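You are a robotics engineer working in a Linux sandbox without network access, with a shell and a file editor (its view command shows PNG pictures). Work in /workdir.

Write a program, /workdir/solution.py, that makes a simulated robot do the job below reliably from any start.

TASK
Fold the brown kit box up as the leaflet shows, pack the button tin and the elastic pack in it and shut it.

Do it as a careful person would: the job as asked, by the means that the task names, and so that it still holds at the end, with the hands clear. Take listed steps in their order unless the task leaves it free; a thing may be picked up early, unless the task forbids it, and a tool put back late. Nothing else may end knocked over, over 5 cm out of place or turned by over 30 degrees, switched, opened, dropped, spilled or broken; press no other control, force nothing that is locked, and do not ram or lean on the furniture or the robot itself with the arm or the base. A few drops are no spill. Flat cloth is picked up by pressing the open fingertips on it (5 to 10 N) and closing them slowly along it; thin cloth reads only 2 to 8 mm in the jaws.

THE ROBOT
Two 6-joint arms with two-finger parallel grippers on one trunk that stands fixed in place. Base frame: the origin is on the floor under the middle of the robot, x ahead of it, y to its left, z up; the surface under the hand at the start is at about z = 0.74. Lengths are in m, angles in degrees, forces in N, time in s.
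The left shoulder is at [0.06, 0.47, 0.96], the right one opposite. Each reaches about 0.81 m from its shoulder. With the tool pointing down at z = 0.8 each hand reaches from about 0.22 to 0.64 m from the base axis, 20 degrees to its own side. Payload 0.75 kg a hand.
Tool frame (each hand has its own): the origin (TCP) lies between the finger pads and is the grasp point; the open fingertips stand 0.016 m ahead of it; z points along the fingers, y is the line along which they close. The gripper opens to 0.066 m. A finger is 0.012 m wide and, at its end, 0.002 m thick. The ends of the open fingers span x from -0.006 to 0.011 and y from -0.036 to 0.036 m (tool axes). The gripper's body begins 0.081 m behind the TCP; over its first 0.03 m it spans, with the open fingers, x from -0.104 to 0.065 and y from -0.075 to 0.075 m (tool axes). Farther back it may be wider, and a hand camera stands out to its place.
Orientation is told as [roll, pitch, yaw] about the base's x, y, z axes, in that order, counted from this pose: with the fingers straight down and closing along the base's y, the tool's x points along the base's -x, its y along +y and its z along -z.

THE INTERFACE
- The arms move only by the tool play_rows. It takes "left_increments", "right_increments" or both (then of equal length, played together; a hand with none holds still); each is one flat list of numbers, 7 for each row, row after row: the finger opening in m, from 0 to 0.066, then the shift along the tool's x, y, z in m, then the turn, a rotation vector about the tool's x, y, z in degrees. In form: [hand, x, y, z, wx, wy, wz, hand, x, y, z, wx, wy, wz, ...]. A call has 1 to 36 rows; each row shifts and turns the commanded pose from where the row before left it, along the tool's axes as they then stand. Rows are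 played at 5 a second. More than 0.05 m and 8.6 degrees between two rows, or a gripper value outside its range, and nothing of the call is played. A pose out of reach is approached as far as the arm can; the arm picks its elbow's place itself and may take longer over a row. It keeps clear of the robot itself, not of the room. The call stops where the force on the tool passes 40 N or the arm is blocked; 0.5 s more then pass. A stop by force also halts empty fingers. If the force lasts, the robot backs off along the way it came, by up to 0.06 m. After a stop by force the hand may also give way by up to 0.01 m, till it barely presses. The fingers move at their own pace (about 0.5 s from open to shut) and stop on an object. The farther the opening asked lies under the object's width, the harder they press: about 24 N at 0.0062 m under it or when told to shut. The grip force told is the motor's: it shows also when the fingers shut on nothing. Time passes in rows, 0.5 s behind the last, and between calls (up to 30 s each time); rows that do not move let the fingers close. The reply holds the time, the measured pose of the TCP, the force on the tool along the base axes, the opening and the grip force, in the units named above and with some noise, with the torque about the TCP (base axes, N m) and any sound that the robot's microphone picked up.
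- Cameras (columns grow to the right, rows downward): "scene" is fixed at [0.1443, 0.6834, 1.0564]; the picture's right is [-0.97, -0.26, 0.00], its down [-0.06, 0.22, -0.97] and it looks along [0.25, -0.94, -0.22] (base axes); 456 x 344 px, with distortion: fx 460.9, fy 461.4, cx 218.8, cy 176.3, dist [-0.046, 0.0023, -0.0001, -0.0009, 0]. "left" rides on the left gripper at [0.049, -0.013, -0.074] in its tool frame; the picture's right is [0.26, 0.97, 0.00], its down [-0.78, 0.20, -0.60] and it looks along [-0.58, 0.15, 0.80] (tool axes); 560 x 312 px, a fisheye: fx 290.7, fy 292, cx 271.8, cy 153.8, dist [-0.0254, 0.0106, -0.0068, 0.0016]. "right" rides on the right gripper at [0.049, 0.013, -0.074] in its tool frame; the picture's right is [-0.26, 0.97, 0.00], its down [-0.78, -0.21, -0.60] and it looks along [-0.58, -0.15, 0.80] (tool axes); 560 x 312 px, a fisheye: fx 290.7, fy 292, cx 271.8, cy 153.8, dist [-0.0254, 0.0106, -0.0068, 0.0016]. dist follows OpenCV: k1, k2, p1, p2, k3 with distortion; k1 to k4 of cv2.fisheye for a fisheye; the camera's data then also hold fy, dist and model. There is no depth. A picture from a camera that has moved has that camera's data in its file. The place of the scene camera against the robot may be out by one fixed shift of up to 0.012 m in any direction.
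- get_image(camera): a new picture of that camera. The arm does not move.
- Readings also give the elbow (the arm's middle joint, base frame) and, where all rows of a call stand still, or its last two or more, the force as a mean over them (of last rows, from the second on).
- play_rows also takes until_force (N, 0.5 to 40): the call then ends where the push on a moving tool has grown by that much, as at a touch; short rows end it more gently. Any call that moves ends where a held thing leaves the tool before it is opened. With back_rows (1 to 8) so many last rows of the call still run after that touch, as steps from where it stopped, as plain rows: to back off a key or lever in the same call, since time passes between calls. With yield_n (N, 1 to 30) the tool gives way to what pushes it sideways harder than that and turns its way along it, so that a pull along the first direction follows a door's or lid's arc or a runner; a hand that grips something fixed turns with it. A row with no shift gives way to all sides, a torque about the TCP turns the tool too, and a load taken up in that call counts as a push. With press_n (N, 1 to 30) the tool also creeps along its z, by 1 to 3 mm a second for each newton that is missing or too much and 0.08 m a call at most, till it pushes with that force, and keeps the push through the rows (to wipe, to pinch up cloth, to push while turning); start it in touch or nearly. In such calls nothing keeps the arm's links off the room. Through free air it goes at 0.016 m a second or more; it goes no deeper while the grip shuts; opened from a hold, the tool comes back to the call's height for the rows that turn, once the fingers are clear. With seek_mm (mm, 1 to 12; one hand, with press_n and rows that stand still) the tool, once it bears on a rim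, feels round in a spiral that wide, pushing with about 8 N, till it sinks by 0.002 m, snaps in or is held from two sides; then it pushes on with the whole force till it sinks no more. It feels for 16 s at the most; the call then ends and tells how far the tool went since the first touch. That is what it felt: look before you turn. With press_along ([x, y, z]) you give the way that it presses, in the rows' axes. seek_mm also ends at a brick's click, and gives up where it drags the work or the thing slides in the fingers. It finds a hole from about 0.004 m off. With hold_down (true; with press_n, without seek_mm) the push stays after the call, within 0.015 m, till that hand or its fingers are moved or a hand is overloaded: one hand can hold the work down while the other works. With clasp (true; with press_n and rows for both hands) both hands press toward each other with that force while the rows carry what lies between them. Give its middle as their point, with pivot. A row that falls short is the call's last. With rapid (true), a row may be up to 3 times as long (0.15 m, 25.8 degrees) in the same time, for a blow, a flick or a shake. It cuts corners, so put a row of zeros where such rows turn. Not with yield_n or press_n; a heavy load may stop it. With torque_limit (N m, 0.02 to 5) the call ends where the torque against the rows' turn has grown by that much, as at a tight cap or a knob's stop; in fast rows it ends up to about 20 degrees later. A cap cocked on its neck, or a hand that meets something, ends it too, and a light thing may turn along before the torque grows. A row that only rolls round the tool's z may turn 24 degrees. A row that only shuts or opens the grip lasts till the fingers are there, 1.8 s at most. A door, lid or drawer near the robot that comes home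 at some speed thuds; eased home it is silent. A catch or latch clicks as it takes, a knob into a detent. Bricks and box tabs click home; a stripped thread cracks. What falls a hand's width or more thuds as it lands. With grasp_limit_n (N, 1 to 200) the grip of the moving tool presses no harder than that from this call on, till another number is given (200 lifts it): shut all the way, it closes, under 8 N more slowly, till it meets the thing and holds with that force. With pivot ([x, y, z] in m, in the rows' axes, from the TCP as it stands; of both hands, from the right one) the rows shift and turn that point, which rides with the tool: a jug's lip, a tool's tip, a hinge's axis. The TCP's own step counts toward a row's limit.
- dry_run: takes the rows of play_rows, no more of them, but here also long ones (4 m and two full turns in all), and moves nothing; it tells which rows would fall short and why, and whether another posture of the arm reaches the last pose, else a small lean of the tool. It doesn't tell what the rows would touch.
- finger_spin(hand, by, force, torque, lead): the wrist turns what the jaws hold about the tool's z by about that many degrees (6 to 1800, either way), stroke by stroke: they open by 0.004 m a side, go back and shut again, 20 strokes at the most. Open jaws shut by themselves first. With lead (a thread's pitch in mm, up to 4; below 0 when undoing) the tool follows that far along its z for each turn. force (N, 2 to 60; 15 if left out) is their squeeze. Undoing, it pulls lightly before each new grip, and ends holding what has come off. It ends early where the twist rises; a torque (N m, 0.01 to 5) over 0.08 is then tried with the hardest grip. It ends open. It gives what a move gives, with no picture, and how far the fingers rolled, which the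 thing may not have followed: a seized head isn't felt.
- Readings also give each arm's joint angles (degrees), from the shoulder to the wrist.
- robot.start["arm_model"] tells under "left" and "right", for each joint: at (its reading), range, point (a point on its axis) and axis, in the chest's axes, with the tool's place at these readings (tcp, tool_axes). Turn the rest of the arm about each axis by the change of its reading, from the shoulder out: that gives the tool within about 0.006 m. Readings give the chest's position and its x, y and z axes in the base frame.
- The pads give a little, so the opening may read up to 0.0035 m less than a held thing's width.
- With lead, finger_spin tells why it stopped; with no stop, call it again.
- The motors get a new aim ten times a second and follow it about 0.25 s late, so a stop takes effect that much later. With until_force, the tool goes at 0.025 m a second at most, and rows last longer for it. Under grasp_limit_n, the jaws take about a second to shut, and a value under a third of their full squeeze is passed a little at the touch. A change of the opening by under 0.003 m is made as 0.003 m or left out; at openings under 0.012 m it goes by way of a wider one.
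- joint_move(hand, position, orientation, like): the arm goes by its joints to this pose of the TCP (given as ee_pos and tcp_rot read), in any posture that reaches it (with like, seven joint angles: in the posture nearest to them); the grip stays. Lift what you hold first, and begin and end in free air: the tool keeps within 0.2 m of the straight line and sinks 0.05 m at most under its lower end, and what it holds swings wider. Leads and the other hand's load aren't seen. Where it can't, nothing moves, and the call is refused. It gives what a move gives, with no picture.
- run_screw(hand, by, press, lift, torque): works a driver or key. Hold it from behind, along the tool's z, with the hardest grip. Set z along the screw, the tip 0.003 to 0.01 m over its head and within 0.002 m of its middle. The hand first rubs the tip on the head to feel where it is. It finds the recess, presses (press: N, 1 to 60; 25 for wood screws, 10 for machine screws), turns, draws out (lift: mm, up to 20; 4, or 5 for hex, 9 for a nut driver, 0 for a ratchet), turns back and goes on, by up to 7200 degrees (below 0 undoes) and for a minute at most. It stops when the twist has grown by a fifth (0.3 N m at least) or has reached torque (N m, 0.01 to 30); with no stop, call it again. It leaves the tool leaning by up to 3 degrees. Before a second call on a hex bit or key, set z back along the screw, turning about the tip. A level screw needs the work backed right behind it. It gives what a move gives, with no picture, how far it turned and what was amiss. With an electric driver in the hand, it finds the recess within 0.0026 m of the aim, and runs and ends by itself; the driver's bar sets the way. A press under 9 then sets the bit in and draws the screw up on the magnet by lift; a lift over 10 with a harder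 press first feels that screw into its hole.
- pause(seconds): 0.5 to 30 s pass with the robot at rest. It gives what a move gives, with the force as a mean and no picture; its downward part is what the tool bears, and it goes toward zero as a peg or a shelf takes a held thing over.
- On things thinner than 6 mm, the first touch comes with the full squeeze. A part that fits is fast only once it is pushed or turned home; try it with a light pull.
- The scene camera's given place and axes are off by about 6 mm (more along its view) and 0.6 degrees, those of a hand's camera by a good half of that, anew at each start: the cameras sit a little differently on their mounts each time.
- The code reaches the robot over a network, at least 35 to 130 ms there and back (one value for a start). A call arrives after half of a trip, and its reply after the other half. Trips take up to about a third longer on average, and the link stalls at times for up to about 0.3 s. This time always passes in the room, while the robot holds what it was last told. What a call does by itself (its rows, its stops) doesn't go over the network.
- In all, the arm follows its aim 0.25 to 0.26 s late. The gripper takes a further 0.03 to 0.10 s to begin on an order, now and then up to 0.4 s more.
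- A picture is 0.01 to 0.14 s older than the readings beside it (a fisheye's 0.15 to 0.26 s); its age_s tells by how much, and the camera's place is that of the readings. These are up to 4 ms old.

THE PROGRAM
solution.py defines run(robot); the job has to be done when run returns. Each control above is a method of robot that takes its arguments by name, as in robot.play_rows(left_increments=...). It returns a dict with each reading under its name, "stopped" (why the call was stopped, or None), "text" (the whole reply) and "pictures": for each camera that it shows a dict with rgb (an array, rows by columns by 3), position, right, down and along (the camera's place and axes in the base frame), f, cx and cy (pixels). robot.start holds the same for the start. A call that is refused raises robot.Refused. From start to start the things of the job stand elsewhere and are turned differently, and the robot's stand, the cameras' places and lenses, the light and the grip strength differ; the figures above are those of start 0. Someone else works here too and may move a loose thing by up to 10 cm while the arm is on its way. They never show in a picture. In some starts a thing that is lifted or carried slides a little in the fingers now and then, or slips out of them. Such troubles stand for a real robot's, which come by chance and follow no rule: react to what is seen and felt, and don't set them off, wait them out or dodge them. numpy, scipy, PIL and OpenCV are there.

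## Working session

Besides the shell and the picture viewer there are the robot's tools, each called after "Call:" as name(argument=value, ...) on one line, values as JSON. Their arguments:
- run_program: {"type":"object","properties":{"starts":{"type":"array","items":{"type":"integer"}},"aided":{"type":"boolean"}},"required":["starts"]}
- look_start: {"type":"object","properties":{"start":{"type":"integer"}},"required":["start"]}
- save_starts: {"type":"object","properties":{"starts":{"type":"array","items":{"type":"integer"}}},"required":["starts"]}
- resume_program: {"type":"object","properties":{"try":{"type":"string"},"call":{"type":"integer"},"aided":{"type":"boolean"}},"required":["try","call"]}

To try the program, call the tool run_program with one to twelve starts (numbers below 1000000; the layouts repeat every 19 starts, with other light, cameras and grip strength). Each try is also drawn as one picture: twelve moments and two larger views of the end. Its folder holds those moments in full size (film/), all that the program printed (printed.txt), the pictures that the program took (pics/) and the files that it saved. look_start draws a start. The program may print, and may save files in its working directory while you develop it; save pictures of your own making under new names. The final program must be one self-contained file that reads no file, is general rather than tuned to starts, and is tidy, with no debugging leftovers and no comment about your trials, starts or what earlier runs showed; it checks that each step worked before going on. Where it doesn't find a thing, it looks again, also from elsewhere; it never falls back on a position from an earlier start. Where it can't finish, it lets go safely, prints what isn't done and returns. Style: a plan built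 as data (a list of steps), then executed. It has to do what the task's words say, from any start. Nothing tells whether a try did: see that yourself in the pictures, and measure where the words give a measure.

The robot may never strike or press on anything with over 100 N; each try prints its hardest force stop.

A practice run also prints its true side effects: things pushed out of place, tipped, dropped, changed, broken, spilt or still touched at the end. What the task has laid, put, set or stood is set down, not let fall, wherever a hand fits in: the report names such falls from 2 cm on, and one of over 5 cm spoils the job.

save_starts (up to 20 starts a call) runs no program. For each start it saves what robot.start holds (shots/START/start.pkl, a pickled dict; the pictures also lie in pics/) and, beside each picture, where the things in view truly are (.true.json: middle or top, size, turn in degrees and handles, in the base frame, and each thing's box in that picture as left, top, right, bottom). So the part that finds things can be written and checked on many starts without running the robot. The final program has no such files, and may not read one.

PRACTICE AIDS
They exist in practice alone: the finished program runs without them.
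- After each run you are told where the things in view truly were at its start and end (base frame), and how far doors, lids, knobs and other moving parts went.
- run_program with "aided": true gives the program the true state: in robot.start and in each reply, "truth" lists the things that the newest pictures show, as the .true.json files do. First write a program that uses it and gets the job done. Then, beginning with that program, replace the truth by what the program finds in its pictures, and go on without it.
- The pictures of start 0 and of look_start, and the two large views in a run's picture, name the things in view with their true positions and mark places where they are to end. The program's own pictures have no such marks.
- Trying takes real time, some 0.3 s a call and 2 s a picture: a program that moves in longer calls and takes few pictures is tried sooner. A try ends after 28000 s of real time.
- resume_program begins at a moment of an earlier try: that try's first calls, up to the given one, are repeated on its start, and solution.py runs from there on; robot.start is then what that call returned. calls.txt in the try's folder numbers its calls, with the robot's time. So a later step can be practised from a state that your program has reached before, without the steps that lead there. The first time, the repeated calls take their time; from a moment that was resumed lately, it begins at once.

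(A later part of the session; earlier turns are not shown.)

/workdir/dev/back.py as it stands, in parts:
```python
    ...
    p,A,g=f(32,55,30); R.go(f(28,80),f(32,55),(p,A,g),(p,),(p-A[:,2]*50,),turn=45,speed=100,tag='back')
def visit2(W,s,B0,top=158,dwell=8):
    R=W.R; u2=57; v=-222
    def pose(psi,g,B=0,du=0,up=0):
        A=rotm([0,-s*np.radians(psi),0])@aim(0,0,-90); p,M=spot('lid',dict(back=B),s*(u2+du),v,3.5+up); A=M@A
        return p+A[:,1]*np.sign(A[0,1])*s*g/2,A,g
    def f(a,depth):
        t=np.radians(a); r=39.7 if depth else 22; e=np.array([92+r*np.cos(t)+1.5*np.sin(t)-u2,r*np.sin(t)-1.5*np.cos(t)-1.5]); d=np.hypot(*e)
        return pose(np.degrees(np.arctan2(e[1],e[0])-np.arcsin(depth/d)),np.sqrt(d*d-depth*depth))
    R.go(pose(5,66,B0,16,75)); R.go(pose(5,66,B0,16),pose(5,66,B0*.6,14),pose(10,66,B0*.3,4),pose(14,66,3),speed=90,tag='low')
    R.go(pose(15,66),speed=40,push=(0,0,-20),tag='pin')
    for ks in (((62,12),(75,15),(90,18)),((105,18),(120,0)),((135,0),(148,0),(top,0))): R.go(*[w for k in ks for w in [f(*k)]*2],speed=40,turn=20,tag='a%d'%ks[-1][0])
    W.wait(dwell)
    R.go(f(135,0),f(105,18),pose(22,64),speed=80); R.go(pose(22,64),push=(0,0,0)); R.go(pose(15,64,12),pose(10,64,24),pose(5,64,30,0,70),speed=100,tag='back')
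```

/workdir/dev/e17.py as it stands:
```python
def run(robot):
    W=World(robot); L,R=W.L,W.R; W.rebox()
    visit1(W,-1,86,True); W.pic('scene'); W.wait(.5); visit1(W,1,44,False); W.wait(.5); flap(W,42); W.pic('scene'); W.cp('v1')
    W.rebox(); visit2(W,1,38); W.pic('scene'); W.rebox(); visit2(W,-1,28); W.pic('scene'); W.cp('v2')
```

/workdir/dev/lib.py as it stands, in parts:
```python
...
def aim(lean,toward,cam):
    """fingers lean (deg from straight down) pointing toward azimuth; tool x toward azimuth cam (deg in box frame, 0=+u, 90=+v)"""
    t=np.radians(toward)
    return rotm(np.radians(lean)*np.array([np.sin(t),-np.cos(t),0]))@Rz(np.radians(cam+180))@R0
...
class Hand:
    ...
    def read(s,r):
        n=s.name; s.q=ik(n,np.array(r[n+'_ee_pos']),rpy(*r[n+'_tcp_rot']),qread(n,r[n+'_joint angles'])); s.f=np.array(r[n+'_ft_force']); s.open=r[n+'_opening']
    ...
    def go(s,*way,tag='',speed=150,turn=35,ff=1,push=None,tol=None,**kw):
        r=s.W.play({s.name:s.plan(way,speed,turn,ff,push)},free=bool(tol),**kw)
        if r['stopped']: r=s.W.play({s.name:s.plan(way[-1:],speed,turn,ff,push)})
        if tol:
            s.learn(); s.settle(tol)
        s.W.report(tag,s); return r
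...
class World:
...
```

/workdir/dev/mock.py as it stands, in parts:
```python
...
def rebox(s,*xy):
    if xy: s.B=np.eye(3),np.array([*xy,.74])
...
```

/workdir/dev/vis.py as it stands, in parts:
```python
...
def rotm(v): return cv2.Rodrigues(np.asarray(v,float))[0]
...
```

```bash
cd /workdir; cat dev/lib.py; cat dev/box.py
```

```text
import numpy as np, cv2, pickle, json
from cam0 import *
from vis import *
from kin import *
np.set_printoptions(precision=1, suppress=True, linewidth=200)
LOG=open('log.txt','w')
def log(*a): LOG.write(' '.join(' '.join(str(x) for x in a).split()).replace('[ ','[')+'\n'); LOG.flush()
def rvec(R): return cv2.Rodrigues(R)[0].ravel()
TIP=np.array([0.0023,0,0.016])
KP=np.array([150,265,227,60,37,10.])
BAND=np.radians([.31,.55,.46,.17,.12,.27])
SAG=np.array([[0,0,0,0],[5.5,4.3,.6,0],[0,2.85,5.7,-1],[0,0,8.7,.8],[0,0,3.5,1.75],[0,0,0,0]])/1000
def sag(h,q):
    p,R,ax,pt=fk(h,q,True); V=np.array([pt[2]-pt[0],pt[3]-pt[2],R[:,2]*.1,R[:,0]*.1])
    return (SAG*(ax@np.cross(V,[0,0,9.81]).T)).sum(1)
def aim(lean,toward,cam):
    """fingers lean (deg from straight down) pointing toward azimuth; tool x toward azimuth cam (deg in box frame, 0=+u, 90=+v)"""
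    t=np.radians(toward)
    return rotm(np.radians(lean)*np.array([np.sin(t),-np.cos(t),0]))@Rz(np.radians(cam+180))@R0
def at(p,R,g,side):
    """middle tip position that puts the finger on tool side `side` (+-1) at p"""
    return np.array(p,float)-R[:,1]*side*g/2
class Hand:
    def __init__(s,W,name):
        s.W,s.name,s.robot=W,name,W.robot; st=s.robot.start
        s.q=qread(name,st[name+'_joint angles']); s.read(st)
        s.p,s.R=fk(name,s.q+sag(name,s.q)); s.R=R0.copy(); s.slow=np.zeros(6); s.fast=np.zeros(6); s.dir=np.zeros(6); s.g=st[name+'_opening']; s.qd=s.q.copy(); s.comp=np.zeros(6); s.F=np.zeros(3)
        s.x=np.zeros(9); s.P=np.diag(np.r_[np.radians([.7,.7,.7,2.5,2,1.5]),.004,.004,.002]**2); s.loc=np.zeros(3)
    def mount(s,c):
        p,R=fk(s.name,s.q); sg=-1 if s.name=='left' else 1
        s.o0=R.T@(c['position']-p); s.A0=axes(c)@R; u,_,vt=np.linalg.svd(s.A0); s.A0=u@vt
        s.o,s.A,n=fit_fingers(c,s.o0,s.A0,s.g)
    def read(s,r):
        n=s.name; s.q=ik(n,np.array(r[n+'_ee_pos']),rpy(*r[n+'_tcp_rot']),qread(n,r[n+'_joint angles'])); s.f=np.array(r[n+'_ft_force']); s.open=r[n+'_opening']
    def true(s,q=None):
        p,R=fk(s.name,(s.q if q is None else q)+s.x[:6]); return p+s.x[6:]+s.loc,R
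    def tip(s,q=None):
        p,R=s.true(q); Rb,tb=s.W.B; return Rb.T@(p+R@TIP-tb)*1000,Rb.T@R
    def emit(s,rows,g):
        Rb,tb=s.W.B
        p,R,ax,pt=fk(s.name,s.qd,True); s.qc=s.qd+sag(s.name,s.qd)+s.slow+s.fast+s.dir*BAND+np.cross(ax,p+R@TIP-pt)@(Rb@s.F)/KP; p,R=fk(s.name,s.qc)
        n=max(1,int(np.ceil(max(np.linalg.norm(p-s.p)/0.048,np.degrees(np.linalg.norm(rvec(s.R.T@R)))/8.4))))
        rv=rvec(s.R.T@R)/n; d=(p-s.p)/n
        for i in range(n): rows.append([g,*(s.R.T@d),*np.degrees(rv)]); s.R=s.R@rotm(rv)
        s.p,s.R=p,R
    def plan(s,way,speed=150,turn=35,ff=1,push=None):
        """way: list of (tip mm, R or None, opening mm or None) in box frame"""
        Rb,tb=s.W.B; t0,Ra=s.tip(s.qd); rows=[]; g=s.g
        for i,w in enumerate(way):
            t1=np.array(w[0],float); R1=Ra if len(w)<2 or w[1] is None else w[1]
            if len(w)>2 and w[2] is not None: g=w[2]/1000
            R=Rb@R1; q0=s.qd+s.x[:6]; q1=ik(s.name,Rb@t1/1000+tb-R@TIP-s.x[6:]-s.loc,R,np.array([0,0,0,0,1.5,0]),True)
            ro=np.degrees(np.linalg.norm(rvec(Ra.T@R1)))
            T=max(np.linalg.norm(t1-t0)/speed,ro/turn,np.degrees(np.abs(q1-q0)[3:].max())/max(75,turn)); n=max(1,int(np.ceil(T*5-0.01)))
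            ks=list(np.arange(1,n+1)/n)
            if i==len(way)-1 and max(np.linalg.norm(t1-t0)/n/6,ro/n/2)>1: ks=ks[:-1]+[1-.45/n,1-.17/n,1-.05/n,1]
            Fa=s.F; Fb=np.array(w[3],float) if len(w)>3 else Fa
            for k in ks:
                s.F=Fa+(Fb-Fa)*k
                q=q0+(q1-q0)*k; want=Rb@(t0+(t1-t0)*k)/1000+tb-s.x[6:]-s.loc
                for it in range(5):
                    p,R,ax,pt=fk(s.name,q,True); p=p+R@TIP; J=np.cross(ax[:3],p-pt[:3]).T; q[:3]+=np.linalg.solve(J.T@J+1e-5*np.eye(3),J.T@(want-p))
                q=q-s.x[:6]
                if (q<LIM[:,0]).any() or (q>LIM[:,1]).any() or q[2]<0.45 or q[4]<.15: log('LIMIT',s.name,np.degrees(q),t1); raise SystemExit
                s.dir=np.clip(s.dir+(q-s.qd)/np.radians(.05),-1,1); s.fast*=np.exp(-np.abs(q-s.qd).max()/.15); s.qd=q; s.emit(rows,g)
            t0,Ra=t1,R1
        s.g=g
        if push is not None:
            F0=s.F
            for k in (1,2,3): s.F=F0+(np.array(push)-F0)*k/3; s.emit(rows,g)
        return rows
    def settle(s,tol):
        for i in range(6):
            e=s.tip()[0]-s.tip(s.qd)[0]; dq=s.qd-s.q
            if np.linalg.norm(e)<tol: break
            sg=np.sign(dq); act=np.abs(dq)*[.45,.45,.35,.2,.2,.02]>.0002
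            same=act&(sg*s.dir>.9); rev=act&~same
            s.fast+=np.where(act,dq,0)-np.where(rev,.25*sg*BAND,0); s.dir=np.where(act,sg,s.dir)
            rows=[]; s.emit(rows,s.g); s.W.play({s.name:rows},free=False)
    def go(s,*way,tag='',speed=150,turn=35,ff=1,push=None,tol=None,**kw):
        r=s.W.play({s.name:s.plan(way,speed,turn,ff,push)},free=bool(tol),**kw)
        if r['stopped']: r=s.W.play({s.name:s.plan(way[-1:],speed,turn,ff,push)})
        if tol:
            s.learn(); s.settle(tol)
        s.W.report(tag,s); return r
    def sync(h): h.p,h.R=fk(h.name,h.q+sag(h.name,h.q)+h.slow); h.qd=h.q.copy(); h.dir[:]=0; h.fast[:]=0; h.F=np.zeros(3)
    def learn(s):
        d=.25*np.clip(s.qd-s.q+s.fast,-.01,.01); s.slow+=d; s.fast-=d
    def look(s,fit=True):
        c=s.W.pic(s.name)
        if not fit: return
        Rb,tb=s.W.B; p,R=s.true(); At=s.A@R.T; eye=p+R@s.o; dbg={}
        Rc,tc,n,m=fit_flat(c,At@Rb,At@(tb-eye),radii=(30,18,10,5,3,3),dbg=dbg)
        eye=Rb@(-Rc.T@tc)+tb; Rt=(Rc@Rb.T).T@s.A; pt=eye-Rt@s.o
        s.loc[:]=0; p,R,ax,pts=fk(s.name,s.q+s.x[:6],True)
        J=np.r_[np.c_[np.cross(ax,p-pts).T,np.eye(3)],np.c_[ax.T,np.zeros((3,3))]]
        y=np.r_[pt-p-s.x[6:],rvec(Rt@R.T)]; N=np.diag(np.r_[[.0012]*3,[.005]*3]**2)
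        if n>40:
            K=s.P@J.T@np.linalg.inv(J@s.P@J.T+N); s.x=s.x+K@y; s.P=s.P-K@J@s.P
        log('look',s.name,n,round(m,2),'innov',y[:3]*1000,np.degrees(y[3:]),'x',np.degrees(s.x[:6]),s.x[6:]*1000)
SEEN=set()
NAMES={'left side':'sL','right side':'sR','left front ear':'feL','right front ear':'feR','left back ear':'beL','right back ear':'beR','front wall':'F','wall top':'T','inner wall':'I','back wall':'B','lid':'Lid','left lid wing':'wL','right lid wing':'wR','lid flap':'Fl'}
class World:
    def __init__(s,robot):
        s.robot=robot; s.truth=robot.start['truth']; s.ang={}; s.pics=[]; s.lag=[]; s.n=0; s.cps={}
        if 'STATE' in globals():
            d=pickle.loads(bytes.fromhex(STATE)); s.B=d['B']; s.n=d['n']; s.ang=d['ang']; s.L,s.R=Hand.__new__(Hand),Hand.__new__(Hand)
            for h,k in ((s.L,'L'),(s.R,'R')): h.__dict__.update(d[k]); h.W,h.robot=s,robot
            return
        s.B=box_pose(s.truth)
        s.L,s.R=Hand(s,'left'),Hand(s,'right'); s.pics=[]; s.lag=[]
        for h in (s.L,s.R):
            if h.name in robot.start['pictures']: h.mount(robot.start['pictures'][h.name])
    def play(s,rows,free=False,**kw):
        n=max(map(len,rows.values()))
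        for r in rows.values(): r+=[[r[-1][0]]+[0]*6]*(n-len(r))
        for i in range(0,n,36):
            if n>2:
                s.n+=1; tx=s.robot.dry_run(**{h+'_increments':[float(x) for row in v[i:i+36] for x in row] for h,v in rows.items()})['text']
                if 'short' in tx: log('SHORT',tx[:40],tx[tx.find('('):][:100]); raise SystemExit
            s.n+=1; r=s.robot.play_rows(**{h+'_increments':[float(x) for row in v[i:i+36] for x in row] for h,v in rows.items()},**kw)
            q0={h.name:h.q for h in (s.L,s.R)}; s.L.read(r); s.R.read(r); s.last=r; s.lag+=[dict(h=h.name,q0=q0[h.name],q=h.q,qc=h.qc,qd=h.qd,F=h.F,free=free,dir=h.dir,f=h.f,m=r[h.name+'_moment'],n=n) for h in (s.L,s.R) if h.name in rows and i+36>=n]; s.truth=r['truth']
            for l in r['text'].split('\n'):
                if not l.startswith(('left_','right_','chest','clock','truth')) and l.strip() and l[:25] not in SEEN: SEEN.add(l[:25]); log('TEXT',l[:200])
            if r['stopped']:
                log('STOP',r['stopped'][:70]); again={}
                for h in (s.L,s.R):
                    F=h.F; h.sync()
                    if h.name not in rows and F.any(): again[h.name]=h.plan([h.tip()],push=F)
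                if again: s.play(again)
                if 'limit' in r['stopped']: raise SystemExit
                break
        return r
    def both(s,l,r,tag='',**kw):
        s.play({'left':s.L.plan(l,**kw),'right':s.R.plan(r,**kw)},free=True); s.L.learn(); s.R.learn(); s.report(tag,s.L,s.R)
    def pic(s,c):
        s.n+=1; r=s.robot.get_image(camera=c); s.truth=r['truth']; p=r['pictures'][c]
        s.pics.append(dict(cam=c,pic=p,truth=s.truth,B=s.B,hands={h.name:dict(q=h.q,x=h.x,o=h.o,A=h.A,g=h.open) for h in (s.L,s.R)})); return p
    def state(s):
        new={NAMES[t['name'][14:]]:t['now'] for t in s.truth if 'now' in t}
        ld=[t for t in s.truth if t['name']=='brown kit box lid']
        if ld and 'B' not in new:
            d=s.B[0].T@(np.array(ld[0]['centre'])-ld[0]['pivot']); new['B']=np.degrees(np.arctan2(d[2],-d[1]))-new['Lid']
        s.ang.update(new)
        b=[t for t in s.truth if t['name']=='brown kit box']
        if b:
            Rb,tb=box_pose(s.truth); d=s.B[0].T@(tb-s.B[1])*1000
            bs='box %.0f %.0f z%.0f y%.0f t%.0f'%(d[0],d[1],b[0]['centre'][2]*1000-741,np.degrees(rvec(s.B[0].T@Rb)[2]),b[0].get('tilt',0))
        else: bs=''
        return bs+' '+' '.join('%s=%.0f'%(k,v) for k,v in sorted(new.items()) if abs(v)>0.5)
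    def report(s,tag,*hs):
        if not tag: s.state(); return
        ex=[l for l in s.last['text'].split('\n') if 'sound' in l or 'heard' in l or 'click' in l]
        log(tag.ljust(6),' '.join('%s%s e%s f%s m%s'%(h.name[0],h.tip()[0].round(0).astype(int),(h.tip()[0]-h.tip(h.qd)[0]).round(0).astype(int),h.f.round(0).astype(int),(np.array(s.last[h.name+'_moment'])*100).round().astype(int)) for h in hs),s.state(),*ex)
    def cp(s,name):
        s.wait(0.5,name); f=lambda h:{k:v for k,v in h.__dict__.items() if k not in('W','robot')}
        s.cps[name]=dict(B=s.B,n=s.n,ang=s.ang,L=f(s.L),R=f(s.R)); open('cp_%s.txt'%name,'w').write(pickle.dumps(s.cps[name]).hex()); log('CP',name,s.n)
    def rebox(s,*xy): s.B=box_pose(s.truth)
    def wait(s,t,tag='wait'):
        s.n+=1; s.last=s.robot.pause(seconds=t); s.truth=s.last['truth']; s.L.read(s.last); s.R.read(s.last); s.report(tag)
    def calibrate(s):
        L,R=s.L,s.R
        s.both([((-60,330,200),aim(0,0,180),66)],[((-30,-60,200),aim(0,0,180))]); R.look()
        R.go(((-30,-40,130),aim(20,120,-90)),tol=9); R.look()
        R.go(((-60,-40,130),aim(25,0,-130)),tol=9); R.look()
        s.both([((-30,60,150),aim(25,-90,180))],[((-50,-260,170),aim(0,0,-120))]); L.look()
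        L.go(((-20,20,130),aim(30,-70,90)),tol=9); L.look()
    def save(s): pickle.dump(s.pics,open('pics.pkl','wb')); pickle.dump(s.lag,open('lag.pkl','wb'))

def about(p,R,piv,axis,deg):
    M=rotm(np.array(axis,float)*np.radians(deg)); piv=np.array(piv,float)
    return piv+M@(np.array(p,float)-piv),M@R
def frame(name,ang):
    """(R,t): flat coordinates of a panel -> box frame"""
    par,pt,ax,_=PANELS[name]
    if par is None: return np.eye(3),np.zeros(3)
    R,t=frame(par,ang); M=rotm(np.radians(ang.get(name,0))*np.array([*ax,0.])); p=np.array([*pt,HALF])
    return R@M,t+R@(p-M@p)
def spot(name,ang,u,v,w=0):
    R,t=frame(name,ang); return R@[u,v,w]+t,R
def finger(g,side,depth):
    return np.array([(x,side*(g/2+y),-d) for d in (0,depth) for x in (-4.9-.364*d,4.9+.23*d) for y in (.087*d,2+.364*d)])
def touch(p,n,R,g,side,depth,bite=0):
    """middle tip so that finger `side` lies against the plane (p, outward normal n), its tip beside p"""
    V=(finger(g,side,depth) if g>3 else np.r_[finger(g,1,depth),finger(g,-1,depth)])@R.T; m=p-R[:,1]*side*g/2
    return m+n*(((p-m-V)@n).max()-bite)
LONG={'sL':'sideL','sR':'sideR','feL':'fearL','feR':'fearR','beL':'bearL','beR':'bearR','F':'front','T':'top','I':'inner','B':'back','Lid':'lid','wL':'wingL','wR':'wingR','Fl':'flap'}
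def angles(W): return {LONG[k]:v for k,v in W.ang.items()}
def press(h,p,A,g,f,tag='press'):
    p=np.array(p,float); h.go((p+[0,0,12],A,g),speed=120); h.go((p,),speed=30,push=(0,0,-f))
    h.loc=h.loc+[0,0,(2-h.tip()[0][2])/1000]; h.go((p*[1,1,0]+[0,0,2],),tag=tag)
def unpress(h,up=60,back=(0,0)):
    t=h.tip(h.qd)[0]; h.W.play({h.name:h.plan([(t,)],push=(0,0,0))+h.plan([(t+[0,0,15],),(t+[*back,up],)])})
def carry(W,h,x,y,yaw=0,lift=4):
    Rb,tb=W.B; t,A=h.tip(); a=Rb.T@(np.array([x,y,.74])-tb)*1000; rv=rvec(Rb.T@Rz(np.radians(yaw))); up=np.array([0,0,lift])
    h.go((t+up,A),*[(a*k+rotm(rv*k)@t+up,rotm(rv*k)@A) for k in (.5,1)],(a+rotm(rv)@t,),speed=70,turn=20,tag='carry')
    W.rebox(); log('at',W.B[1]*1000,np.degrees(rvec(W.B[0])[2]),'open',h.open)

def lay(name,ang,u,v,A,g=0,side=0,bite=0):
    """middle tip so that the finger (side 0: both) lies against the panel's outer face with its tip over (u, v)"""
    R,t=frame(name,ang); d=np.repeat(np.arange(0,70,2.),10); k=np.tile(np.repeat(np.linspace(0,1,5),2),35); o=np.tile([0,1],175)
    P=np.concatenate([np.c_[(-4.9-.364*d)*(1-k)+(4.9+.23*d)*k,sd*(g/2+np.where(o,2+.364*d,.087*d)),-d] for sd in ((side,) if side else (-1,1))])
    m=np.array([u,v,0.])-R.T@A[:,1]*side*g/2; Q=m+P@(R.T@A).T; poly=np.float32(PANELS[name][3])
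    ins=np.array([cv2.pointPolygonTest(poly,(float(a),float(b)),False)>=0 for a,b in Q[:,:2]])
    m[2]-=Q[ins,2].max()-bite
    return R@m+t
```

```bash
cd /workdir; cat dev/steps.py; cat dev/e16.py; cat dev/mock.py; cat dev/xr.sh dev/x.sh dev/lg.sh; cat dev/kin.py
```

```text
def hold(h,p=None):
    p0,A={'left':((0,55,3),aim(40,-75,90)),'right':((0,-50,3),aim(40,85,180))}[h.name]; p=p0 if p is None else (*p,3)
    h.go((np.array(p)-A[:,2]*40+[0,0,50],A,0)); press(h,p,A,0,22 if h.name=="left" else 15,'hold')
def gripside(W,s,v,lean=0):
    R=W.R; n='side'+'RL'[s>0]; a=angles(W)[n]; p,M=spot(n,{n:a},127*s,v,1.5); A=rotm(np.radians([0,s*min(90-a,10)*.5,0]))@aim(lean,90,-90)
    R.go((p-A[:,2]*50,A,34),(p,),(p,),(p,),(p,),(p,A,0),(p,),(p,),tag='grip'); log('open',R.open); assert R.open>.0005
def letgo(h,g=30,d=50):
    t,A=h.tip(); h.go((t,A,g),(t,),(t,),(t-A[:,2]*d,),tag='off')
def fork(u,v,w,lean,g,az=-90):
    A=aim(lean,az,az-90); return at((u,v,w),A,g,np.sign(A[1,1])),A,g

pol=lambda r,a,c=(86.6,1.5):(c[0]+r*np.cos(np.radians(a)),c[1]+r*np.sin(np.radians(a)))
def pinch(W,s):
    R=W.R; u=118.5*s; T=lambda a:aim(a,90+90*s,-90); R.loc[:]=0
    R.go(((u,-105,80),T(2.5),62)); R.go(((u,-105,10),),speed=100,tol=2.5)
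    p=(u,-105,2); R.go((p,),speed=30,push=(0,0,-12),tag='down')
    R.go(*[(p,T(2.5),g) for g in (58.9,55.8,52.7,49.6,46.5) for k in range(2)],(p,T(1.5)),(p,T(.3)),(p,),*[(p,None,g) for g in (43.4,43.4,43.4,40.3,40.3,40.3,37.2,37.2,0,0)],tag='slit'); log('open',R.open)
    assert .04<R.open<.045
    R.go(R.tip(),push=(0,0,0))
def tilt(W,s):
    R=W.R; p0,A=R.tip(); f=lambda a:about(p0,A,(p0[0]-25.2*s,0,p0[2]+2.5),(0,-s,0),a)
    R.go(*[f(a) for a in range(5,51,5)],tag='a50',turn=30)
    p,Rr=f(50); R.go((p,Rr,46),(p,Rr,46),(p-Rr[:,2]*20+[0,0,12],),tag='away')
def over(W,s,top=150):
    R=W.R; n='side'+'RL'[s>0]; A=aim(30,90,-90); sd=np.sign(A[0,1])*s
    def f(a,k=1,g=46):
        e,M=spot(n,{n:a},s*145.5,-20); F=M[:,2]*k*(6+max(0,a-132)*.3)
        if a<=90: return touch(e-[0,0,12],np.array([s,0,0.]),A,g,sd,12,0),A,g,F*[1,1,.5]
        e,M=spot(n,{n:a},s*134,-20); return at(e-M[:,2]*(a>105)*1.5,A,g,sd),A,g,F
    a0=f(20)[0]+[9*s,0,2]; R.go((R.tip()[0]*[1,1,0]+[0,0,85],))
    R.go((a0+[0,0,70],A,46),(a0,),tag="out")
    R.go(f(20,0),*[f(a) for a in (30,40,50,60,75,90,105,120,130,140,top)],speed=60,tag='top')
    W.wait(10)
    R.go(f(135,.6),f(120,.4),f(105,.2),f(91,0),f(70,0),(f(70)[0]+[0,0,35],),speed=100,tag='back')
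def shift(W,x,y):
    gripside(W,1,-50); carry(W,W.R,x,y); letgo(W.R); W.rebox()
def ear(W,s,e,top=146):
    h=W.L if e>0 else W.R; A=aim(42,-82 if s>0 else -100,90) if e>0 else aim(45,90,-90); sd=int(np.sign(A[0,1])*s); g=56
    n=('fear' if e>0 else 'bear')+'RL'[s>0]; ang=angles(W)
    f=lambda a,bite=2:(lay(n,{**ang,n:a},s*109,e*(83.2+(45 if a<60 else 40)),A,g,sd,bite=bite),)
    a0=at((s*(104+56*np.sin(np.radians(10-min(ang[n],-10)))),e*116,12),A,g,sd)
    h.go((a0+[0,20*e,60],A,g)); h.go((a0+[0,15*e,15],),(a0,),speed=100,tag='a0')
    h.go((at((s*110,e*119,12),A,g,sd),),*[f(a) for a in (0,15,30,45)],tag='e45',speed=70)
    h.go(*[f(a) for a in (60,75,90,105,120,135,top)],tag='ear',speed=70)
    W.wait(2)
    h.go(f(125),f(105),f(85),f(68),(f(68)[0]+[0,10*e,55],),tag='back',speed=100); assert angles(W)[n]>60
def side(lam,sw): return rotm(np.radians([-lam,0,0]))@aim(sw,0,180)
def crease(W):
    L,R=W.L,W.R; u=-45
    gripside(W,-1,45); t,A=R.tip(); R.go((t+[5,0,45],),speed=60,tag='lift')
    def fk_(v,w,g,lam=48): A=side(lam,0); return at((u,v,w),A,g,1),A,g
    L.go(fk_(205,12,44),fk_(165,11,44),speed=80,tag='under')
    R.go((t+[0,0,20],),speed=60,tag='lower')
    L.go(fk_(150,10,40),fk_(143,11,26),fk_(137,12,13),*[fk_(133,13,0)]*3,speed=40,tag='shut'); log('open',L.open)
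    letgo(R); R.go(((-40,-80,90),aim(40,85,180),0))
    Rb,tb=W.B; d=Rb.T@(np.array([.35,-.14,.74])-tb)*1000
    def st(k): return np.array([u,133,5])+d*k,side(48-58*k,18*k)
    L.go(st(0),push=(0,0,-4),tag='press')
    for ks in ((.15,.3),(.45,.6),(.8,1)): L.go(*[st(k) for k in ks],speed=40,turn=25,tag='k%.1f'%ks[-1])
    W.wait(2); W.rebox(.35,-.14); hold(R,(-20,-20)); W.rebox()
def lift(W):
    L=W.L; t,A=L.tip(); u=t[0]; log('depth',t)
    L.go((t,A),push=(0,0,0))
    f=lambda F:(np.array([u,*pol(48,F)]),side(-5,18))
    L.go(*[f(F) for F in (10,20,30,40,50,58)],speed=50,tag='F60'); W.wait(1)
    L.go(f(45),(*f(35),30),(f(35)[0]+[0,15,65],),tag='off')
def straddle(u,F,T,I,lam,N=0,g=None,d=9,bite=1,gap=0,dn=0):
    A=side(lam,15-.5*max(0,lam-10)); e=spot('inner',dict(front=F,top=T,inner=I),u,187.5,0)[0]
    psi=np.radians(F+T+I); t=np.array([0,np.cos(psi),np.sin(psi)]); n=np.array([0,t[2],-t[1]]); p=e-d*t+n*(2*max(0,t[2])-bite)
    o,M=spot('front',dict(front=F),u,100,-gap)
    if g is None: g=(o-p)@M[:,2]/(A[:,1]@M[:,2])
    return at(p,A,g,-1),A,g,-n*N-[0,0,dn]
def roll(W):
    L=W.L; u=-20; pl=lambda *a,**k:straddle(u,*a,**k)
    def pp(r,a,lam,g): A=side(lam,15-1.0*max(0,lam-10)); return at((u,*pol(r,a)),A,g,-1),A,g
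    L.go(pp(115,45,35,20),pp(75,17,35,20),pp(56,17,35,20),speed=100,tag='in')
    L.go(*[pp(47,a,35-a*.16,20+a*.25) for a in (25,40,55,70,84)],speed=60,tag='F80'); W.wait(2)
    L.go(pp(47,65,22,40),pp(50,50,22,45),pp(70,47,22,45),speed=100,tag='free')
    L.go(pl(42,46,2,24,0,58,bite=-4),pl(52,52,3,26,1,58),pl(61,60,4,28,2,58),pl(70,70,6,30,4,58),speed=60,tag='J75')
    L.go(pl(73,82,8,26,5,58),pl(73,94,14,24,8,58),speed=60,tag='seat'); W.wait(2)
    L.go(pl(76,86,8,24,5,58),pl(82,80,6,24,5,58),pl(88,78,6,24,5,58),speed=60,tag='F88')
    for F,T,I,lam,N in ((89,88,12,22,7),(89,90,30,17,7),(89,90,50,10,4)):
        L.go(pl(F,T,I,lam,N,gap=5),speed=60,tag='I%d'%I); assert W.ang['F']>60; log(L.open)
    A=side(0,15); c=lambda g:((u,88.5-g/2,19),A,g,(0,0,0))
    L.go(c(26),c(20),tag='g20'); L.go(c(15),c(11),tag='g11'); L.go((*c(9)[:2],0),c(9)[:1],c(9)[:1],tag='shut'); log(L.open)

def run(robot):
    W=World(robot); L,R=W.L,W.R
    L.go(((0,120,120),aim(40,-75,90),0)); pinch(W,1); carry(W,R,.345,-.19); tilt(W,1); W.rebox()
    hold(L); W.rebox(); over(W,1); unpress(L,back=(0,40)); shift(W,.38,-.185)
    pinch(W,-1); tilt(W,-1); W.rebox(); hold(L); W.rebox(); over(W,-1); W.rebox(); W.cp('sides')
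    ear(W,-1,-1); ear(W,1,-1); W.rebox(); unpress(L,80,(0,60)); hold(R); W.rebox(); ear(W,1,1); ear(W,-1,1); W.cp('ears')
    L.go(fork(-50,215,70,45,30)); unpress(R,80); W.rebox(); crease(W); lift(W); W.rebox(); W.cp('lifted')
    roll(W); W.pic('scene'); W.pic('left'); W.cp('rolled'); W.save()
"""runs solution.py without the robot: reports least wrist pitch and largest reach per tag"""
import os,sys,pickle,numpy as np
src=open('/workdir/solution.py').read(); os.chdir('/tmp')
import re
src=re.sub(r'assert [^;\n]*','pass',src)
G={}; exec(src,G); W,H=G['World'],G['Hand']; st={}
class Rob:
    start=pickle.load(open('/workdir/shots/6/start.pkl','rb')); start['truth']=[]
em=H.emit
def emit(s,rows,g):
    em(s,rows,g); p,R,ax,pt=G['fk'](s.name,s.qd+s.x[:6],True); d=st.setdefault(s.name,[999,0,9,0,0])
    c=[p+R@np.array([x,y,z]) for x in(-.104,.065) for y in(-.075,.075) for z in(-.081,-.111)]
    d[0]=min(d[0],np.degrees(s.qd[4])); d[1]=max(d[1],np.linalg.norm(pt[3]-pt[0])); d[2]=min(d[2],min(k[2] for k in c)-.74); d[3]+=.2; d[4]=max(d[4],np.degrees(abs(s.qd[5])))
H.emit=emit
def rebox(s,*xy):
    if xy: s.B=np.eye(3),np.array([*xy,.74])
def play(s,rows,**k):
    for h in (s.L,s.R): h.q=h.qd.copy(); h.open=h.g
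    s.last={'text':''}; return {'stopped':None}
W.play=play; W.rebox=rebox; W.wait=W.pic=W.cp=W.save=lambda *a,**k:None; H.look=H.settle=lambda *a,**k:None
def report(s,tag,*hs):
    if tag: print(tag,' '.join('%s q4>%.0f D<%.3f low%.0f %.0fs q5<%.0f'%(n[0],d[0],d[1],d[2]*1000,d[3],d[4]) for n,d in st.items() if d[0]<20 or d[1]>.57 or d[2]<.025 or d[4]>160 or len(sys.argv)>1),end='; '); st.clear()
W.report=report; G['log']=lambda *a:print(*a) if a[0]=='LIMIT' else None
if 'carry' in G:
    c0=G['carry']
    def carry(W,h,x,y,yaw=0,**k): c0(W,h,x,y,yaw,**k); W.B=G['Rz'](np.radians(yaw)),np.array([x,y,.74])
    G['carry']=carry
i0=W.__init__
def init(s,r):
    i0(s,r); s.ang.update({k:v for k,v in dict(sL=84,sR=84,feL=0,feR=0,beL=0,beR=0).items() if s.ang.get(k,0)<1})
W.__init__=init
G['run'](Rob()); print('mock ok')
#!/bin/bash
# xr.sh run_dir cpname file : build with state
cd /workdir; echo "STATE='$(cat runs/$1/cp_$2.txt)'" > dev/state.py; grep "CP $2 " runs/$1/log.txt; dev/mk.sh dev/cam0.py dev/vis.py dev/kin.py dev/lib.py dev/state.py "${@:3}"
dev/mk.sh dev/cam0.py dev/vis.py dev/kin.py dev/lib.py "$@"
#!/bin/bash
# lg.sh [grep -v pattern] [fields to drop]: compact log of the last run
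cd /workdir; D=$(ls -d runs/* | tail -1); echo $D; grep -v -E "^(${1:-zzz})" $D/log.txt | sed -E "s/ m\[[-0-9 ]*\]//g; s/ (${2:-zzz})=[-0-9]*//g; s/ z0 y0 t0//"; date; python3 dev/mont.py v/a.png 3 0.9 $D/pics/*.png 2>/dev/null
import numpy as np, cv2
from scipy.spatial.transform import Rotation as Rot
R0 = np.diag([-1., 1., -1.])
def Rz(a): c,s=np.cos(a),np.sin(a); return np.array([[c,-s,0],[s,c,0],[0,0,1.]])
def Ry(a): c,s=np.cos(a),np.sin(a); return np.array([[c,0,s],[0,1.,0],[-s,0,c]])
def rpy(r, p, y): return Rot.from_euler('xyz', [r, p, y], degrees=True).as_matrix() @ R0
UP,FORE,HAND,BEND=0.3059,0.3000,0.1997,np.radians(11.22)
SH={'left':np.array([0.06,0.47,0.96]),'right':np.array([0.06,-0.47,0.96])}
LIM=np.radians([[-175,175],[-104,70],[2,178],[-175,175],[-105,126],[-175,175]])
def qread(h,a):
    a=np.radians(a); s=-1 if h=='left' else 1
    return np.array([s*a[0],a[1],a[3],s*a[4],a[5],s*a[6]])
def fk(h,q,full=False):
    A=Rz(q[0]); e=SH[h]+UP*(A@Ry(q[1]+BEND))[:,2]; F=A@Ry(q[1]+q[2]); w=e+FORE*F[:,2]
    G=F@Rz(q[3]); R=G@Ry(q[4])@Rz(q[5]); p=w+HAND*R[:,2]
    if full:
        ax=np.array([[0,0,1.],A[:,1],A[:,1],F[:,2],G[:,1],R[:,2]]); pt=np.array([SH[h],SH[h],e,w,w,w])
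        return p,R,ax,pt
    return p,R
def ik(h,p,R,near,up_only=False):
    d=p-HAND*R[:,2]-SH[h]; D=np.linalg.norm(d); az=np.arctan2(d[1],d[0])
    el=np.arccos(np.clip((D*D-UP**2-FORE**2)/(2*UP*FORE),-1,1))
    up=np.arctan2(np.hypot(d[0],d[1]),d[2])-np.arctan2(FORE*np.sin(el),UP+FORE*np.cos(el))
    M=(Rz(az)@Ry(up+el)).T@R
    b=np.arccos(np.clip(M[2,2],-1,1)); a=np.arctan2(M[1,2],M[0,2]); c=np.arctan2(M[2,1],-M[2,0])
    wrap=lambda x,n:(x-n+np.pi)%(2*np.pi)-np.pi+n
    sols=[np.array([az,up-BEND,el+BEND,wrap(a+k,near[3]),s*b,wrap(c+k,near[5])]) for k,s in((0,1),(np.pi,-1))]
    return sols[0] if up_only else min(sols,key=lambda q:np.abs(q-near).sum())
```

```bash
cd /workdir; python3 - <<'E'
s=open('dev/back.py').read()
s=s.replace("def visit2(W,s,B0,top=158,dwell=8):","def visit2(W,s,B0,top=158,dwell=8,lean=0,cam=-90):")
s=s.replace("A=rotm([0,-s*np.radians(psi),0])@aim(0,0,-90)","A=rotm([0,-s*np.radians(psi),0])@aim(lean,90,cam)")
open('dev/back.py','w').write(s)
E
for o in "25,-90" "40,-90" "-20,-90" "-20,90" "-30,90"; do l=${o%,*}; c=${o#*,}; cat > dev/t.py <<E
def run(robot):
    W=World(robot); L,R=W.L,W.R; W.rebox(.35,-.14); R.go(((0,-230,150),aim(0,0,-90)),tag='x')
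    visit2(W,1,38,lean=$l,cam=$c); visit2(W,-1,28,lean=$l,cam=$c)
E
echo "== $o"; dev/xr.sh 061_start6 up dev/box.py dev/steps.py dev/back.py dev/t.py >/dev/null; python3 dev/mock.py 1 | tr ';' '\n' | cut -c1-60 | tr '\n' ';'; echo; done
```

```text
== 25,-90
x r q4>59 D<0.440 low247 3s q5<72; low r q4>27 D<0.469 low65 5s q5<137; pin r q4>27 D<0.336 low52 1s q5<147; LIMIT right [   2.3   23.8  131.9   94.4   23.9 -177.9] [  ;
== 40,-90
x r q4>59 D<0.440 low247 3s q5<72; low r q4>39 D<0.449 low39 5s q5<158; pin r q4>43 D<0.346 low25 1s q5<164; LIMIT right [  -6.3   30.7  125.8   84.6   42.5 -175.1] [  ;
== -20,-90
x r q4>59 D<0.440 low247 3s q5<72; low r q4>45 D<0.532 low44 5s q5<68; pin r q4>40 D<0.382 low45 1s q5<27; a90 r q4>35 D<0.370 low30 1s q5<21; a120 r q4>35 D<0.330 low13 1s q5<30; a158 r q4>35 D<0.322 low10 1s q5<33; back r q4>36 D<0.494 low10 5s q5<39; low r q4>55 D<0.477 low46 5s q5<46; pin r q4>52 D<0.317 low45 1s q5<50; a90 r q4>55 D<0.356 low30 1s q5<61; a120 r q4>66 D<0.391 low13 1s q5<67; a158 r q4>66 D<0.395 low10 1s q5<68; back r q4>59 D<0.399 low10 5s q5<68; mock ok;
== -20,90
x r q4>59 D<0.440 low247 3s q5<72; low r q4>45 D<0.530 low63 9s q5<152; pin r q4>40 D<0.379 low60 1s q5<153; LIMIT right [  31.1   26.6  124.6  -60.2   34.9 -177.7] [  ;
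== -30,90
x r q4>59 D<0.440 low247 3s q5<72; low r q4>56 D<0.542 low46 9s q5<158; pin r q4>51 D<0.401 low43 1s q5<159; LIMIT right [  35.2   31.5  118.6  -56.    47.2 -178.2] [  ;
```

```bash
cd /workdir; for o in "20,90" "25,90" ; do l=${o%,*}; c=${o#*,}; cat > dev/t.py <<E
def run(robot):
    W=World(robot); L,R=W.L,W.R; W.rebox(.35,-.14); R.go(((0,-230,150),aim(0,0,-170)),tag='x')
    visit2(W,1,38,lean=$l,cam=$c); visit2(W,-1,28,lean=$l,cam=$c)
E
echo "== $o"; dev/xr.sh 061_start6 up dev/box.py dev/steps.py dev/back.py dev/t.py >/dev/null; python3 dev/mock.py 1 | tr ';' '\n' | cut -c1-60 | tr '\n' ';'; echo; done
sed -i 's/lean=0,cam=-90/lean=22,cam=90/' dev/back.py; dev/xr.sh 061_start6 up dev/box.py dev/steps.py dev/back.py dev/e17.py; python3 dev/mock.py
```

```text
== 20,90
x r q4>59 D<0.429 low247 2s q5<30; low r q4>23 D<0.475 low60 7s q5<126; pin r q4>23 D<0.336 low45 1s q5<48; a90 r q4>18 D<0.323 low30 2s q5<32; a120 r q4>21 D<0.278 low13 1s q5<53; a158 r q4>21 D<0.268 low10 1s q5<55; back r q4>18 D<0.434 low10 6s q5<122; low r q4>34 D<0.416 low60 5s q5<135; pin r q4>39 D<0.261 low45 1s q5<71; a90 r q4>43 D<0.308 low30 1s q5<77; a120 r q4>56 D<0.348 low13 1s q5<82; a158 r q4>56 D<0.352 low10 1s q5<82; back r q4>44 D<0.352 low10 5s q5<136; mock ok;
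== 25,90
x r q4>59 D<0.429 low247 2s q5<30; low r q4>27 D<0.468 low49 7s q5<123; pin r q4>27 D<0.336 low34 1s q5<37; a90 r q4>24 D<0.325 low19 1s q5<23; a120 r q4>27 D<0.281 low3 1s q5<46; a158 r q4>27 D<0.271 low1 1s q5<49; back r q4>24 D<0.427 low1 6s q5<117; low r q4>33 D<0.409 low49 5s q5<131; pin r q4>41 D<0.258 low34 1s q5<62; a90 r q4>44 D<0.304 low19 1s q5<71; a120 r q4>57 D<0.344 low3 1s q5<78; a158 r q4>56 D<0.348 low1 1s q5<78; back r q4>43 D<0.348 low1 5s q5<131; mock ok;
CP up 313
wing ; shut ; top ; back ; wing ; shut ; top ; back ; shut ; top ; back ; low ; pin ; a90 ; a120 r q4>23 D<0.296 low9 1s q5<46; a158 r q4>23 D<0.286 low7 1s q5<48; back r q4>22 D<0.441 low7 6s q5<117; low ; pin ; a90 ; a120 r q4>59 D<0.363 low9 1s q5<81; a158 r q4>58 D<0.367 low7 1s q5<81; back r q4>45 D<0.367 low7 5s q5<130; mock ok
```

Call:
resume_program(try="061_start6", call=313, aided=true)

```text
start 6: the program crashed; ended at 434 s after 4 calls; force stops 0; side effects: kit box front is still touched; kit box inner is still touched; picture: runs/062_start6/film.png
truly, at the start (base frame, m): brown kit box middle [0.377, -0.12, 0.741], turned 161.0 degrees; button tin middle [0.428, 0.218, 0.755], turned 29.0 degrees; brown kit box inside top [0.377, -0.122, 0.743], turned 161.0 degrees; elastic pack middle [0.393, 0.294, 0.755], turned 20.0 degrees; notions tray middle [0.411, 0.256, 0.746], turned 25.0 degrees; brown kit box right side middle [0.262, -0.082, 0.741], turned to 0.0 degrees (shut 90.0, open 0.0); brown kit box front wall middle [0.412, -0.015, 0.741], turned to -0.0 degrees (shut 90.0, open 0.0); brown kit box right front ear middle [0.298, 0.025, 0.741], turned to -0.0 degrees (shut 90.0, open 0.0); brown kit box wall top middle [0.421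, 0.011, 0.741], turned to -0.0 degrees (shut 90.0, open 0.0); brown kit box back wall middle [0.342, -0.226, 0.741], turned to -0.0 degrees (shut 90.0, open 0.0); brown kit box inner wall middle [0.43, 0.037, 0.741], turned to -0.0 degrees (shut 90.0, open 0.0); brown kit box right back ear middle [0.227, -0.187, 0.741], turned to 0.0 degrees (shut 90.0, open 0.0); brown kit box left side middle [0.492, -0.159, 0.741], turned to 0.0 degrees (shut 90.0, open 0.0); brown kit box left front ear middle [0.528, -0.052, 0.741], turned to -0.0 degrees (shut 90.0, open 0.0); brown kit box left back ear middle [0.457, -0.264, 0.741], turned to 0.0 degrees (shut 90.0, open 0.0); brown kit box lid middle [0.308, -0.326, 0.741], turned to -0.0 degrees (shut 90.0, open 0.0)
truly, at the end (base frame, m): brown kit box middle [0.349, -0.138, 0.741], turned -179.0 degrees; button tin middle [0.428, 0.218, 0.755], turned 29.0 degrees; brown kit box inside top [0.349, -0.14, 0.743], turned -179.0 degrees; elastic pack middle [0.393, 0.294, 0.755], turned 20.0 degrees; brown kit box inner wall middle [0.347, -0.058, 0.766], turned to 89.8 degrees (shut 90.0, open 0.0); brown kit box front wall middle [0.347, -0.052, 0.766], turned to 90.0 degrees (shut 90.0, open 0.0); brown kit box wall top middle [0.347, -0.055, 0.79], turned to 90.8 degrees (shut 90.0, open 0.0); brown kit box right front ear middle [0.28, -0.056, 0.766], turned to 89.6 degrees (shut 90.0, open 0.0); brown kit box right side middle [0.252, -0.14, 0.766], turned to 90.2 degrees (shut 90.0, open 0.0); brown kit box left side middle [0.445, -0.136, 0.766], turned to 89.3 degrees (shut 90.0, open 0.0); brown kit box right lid wing middle [0.242, -0.339, 0.814], turned to 0.4 degrees (shut 90.0, open 0.0); brown kit box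 right back ear middle [0.282, -0.221, 0.766], turned to 95.1 degrees (shut 90.0, open 0.0); brown kit box left back ear middle [0.42, -0.215, 0.766], turned to 100.1 degrees (shut 90.0, open 0.0); brown kit box lid middle [0.353, -0.334, 0.812], turned to 11.2 degrees (shut 90.0, open 0.0); brown kit box back wall middle [0.351, -0.247, 0.752], turned to 26.0 degrees (shut 90.0, open 0.0); brown kit box lid flap middle [0.355, -0.414, 0.874], turned to 1.3 degrees (shut 90.0, open 0.0)
truly, parts that move: brown kit box right side turns from 90 (shut) to 0 (open) degrees: 0 at the start, 0 to 90.2 on the way, 90.2 at the end; brown kit box front wall turns from 90 (shut) to 0 (open) degrees: -0 at the start, -0 to 90.5 on the way, 90 at the end; brown kit box right front ear turns from 90 (shut) to 0 (open) degrees: -0 at the start, -0 to 89.9 on the way, 89.6 at the end; brown kit box wall top turns from 90 (shut) to 0 (open) degrees: -0 at the start, -0 to 90.9 on the way, 90.8 at the end; brown kit box back wall turns from 90 (shut) to 0 (open) degrees: -0 at the start, -1.8 to 26 on the way, 26 at the end; brown kit box inner wall turns from 90 (shut) to 0 (open) degrees: -0 at the start, -0 to 89.8 on the way, 89.8 at the end; brown kit box right back ear turns from 90 (shut) to 0 (open) degrees: 0 at the start, 0 to 95.1 on the way, 95.1 at the end; brown kit box left side turns from 90 (shut) to 0 (open) degrees: 0 at the start, 0 to 89.3 on the way, 89.3 at the end
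Traceback (most recent call last):
  File "solution.py", line 505, in run
    visit1(W,-1,86,True); W.pic('scene'); W.wait(.5); visit1(W,1,44,False); W.wait(.5); flap(W,42); W.pic('scene'); W.cp('v1')
    ~~~~~~^^^^^^^^^^^^^^
  File "solution.py", line 480, in visit1
    R.go((p,A,0),(p,),(p,),tag='shut'); log(R.open); assert R.open>.0005
                                                            ^^^^^^^^^^^^
AssertionError
```

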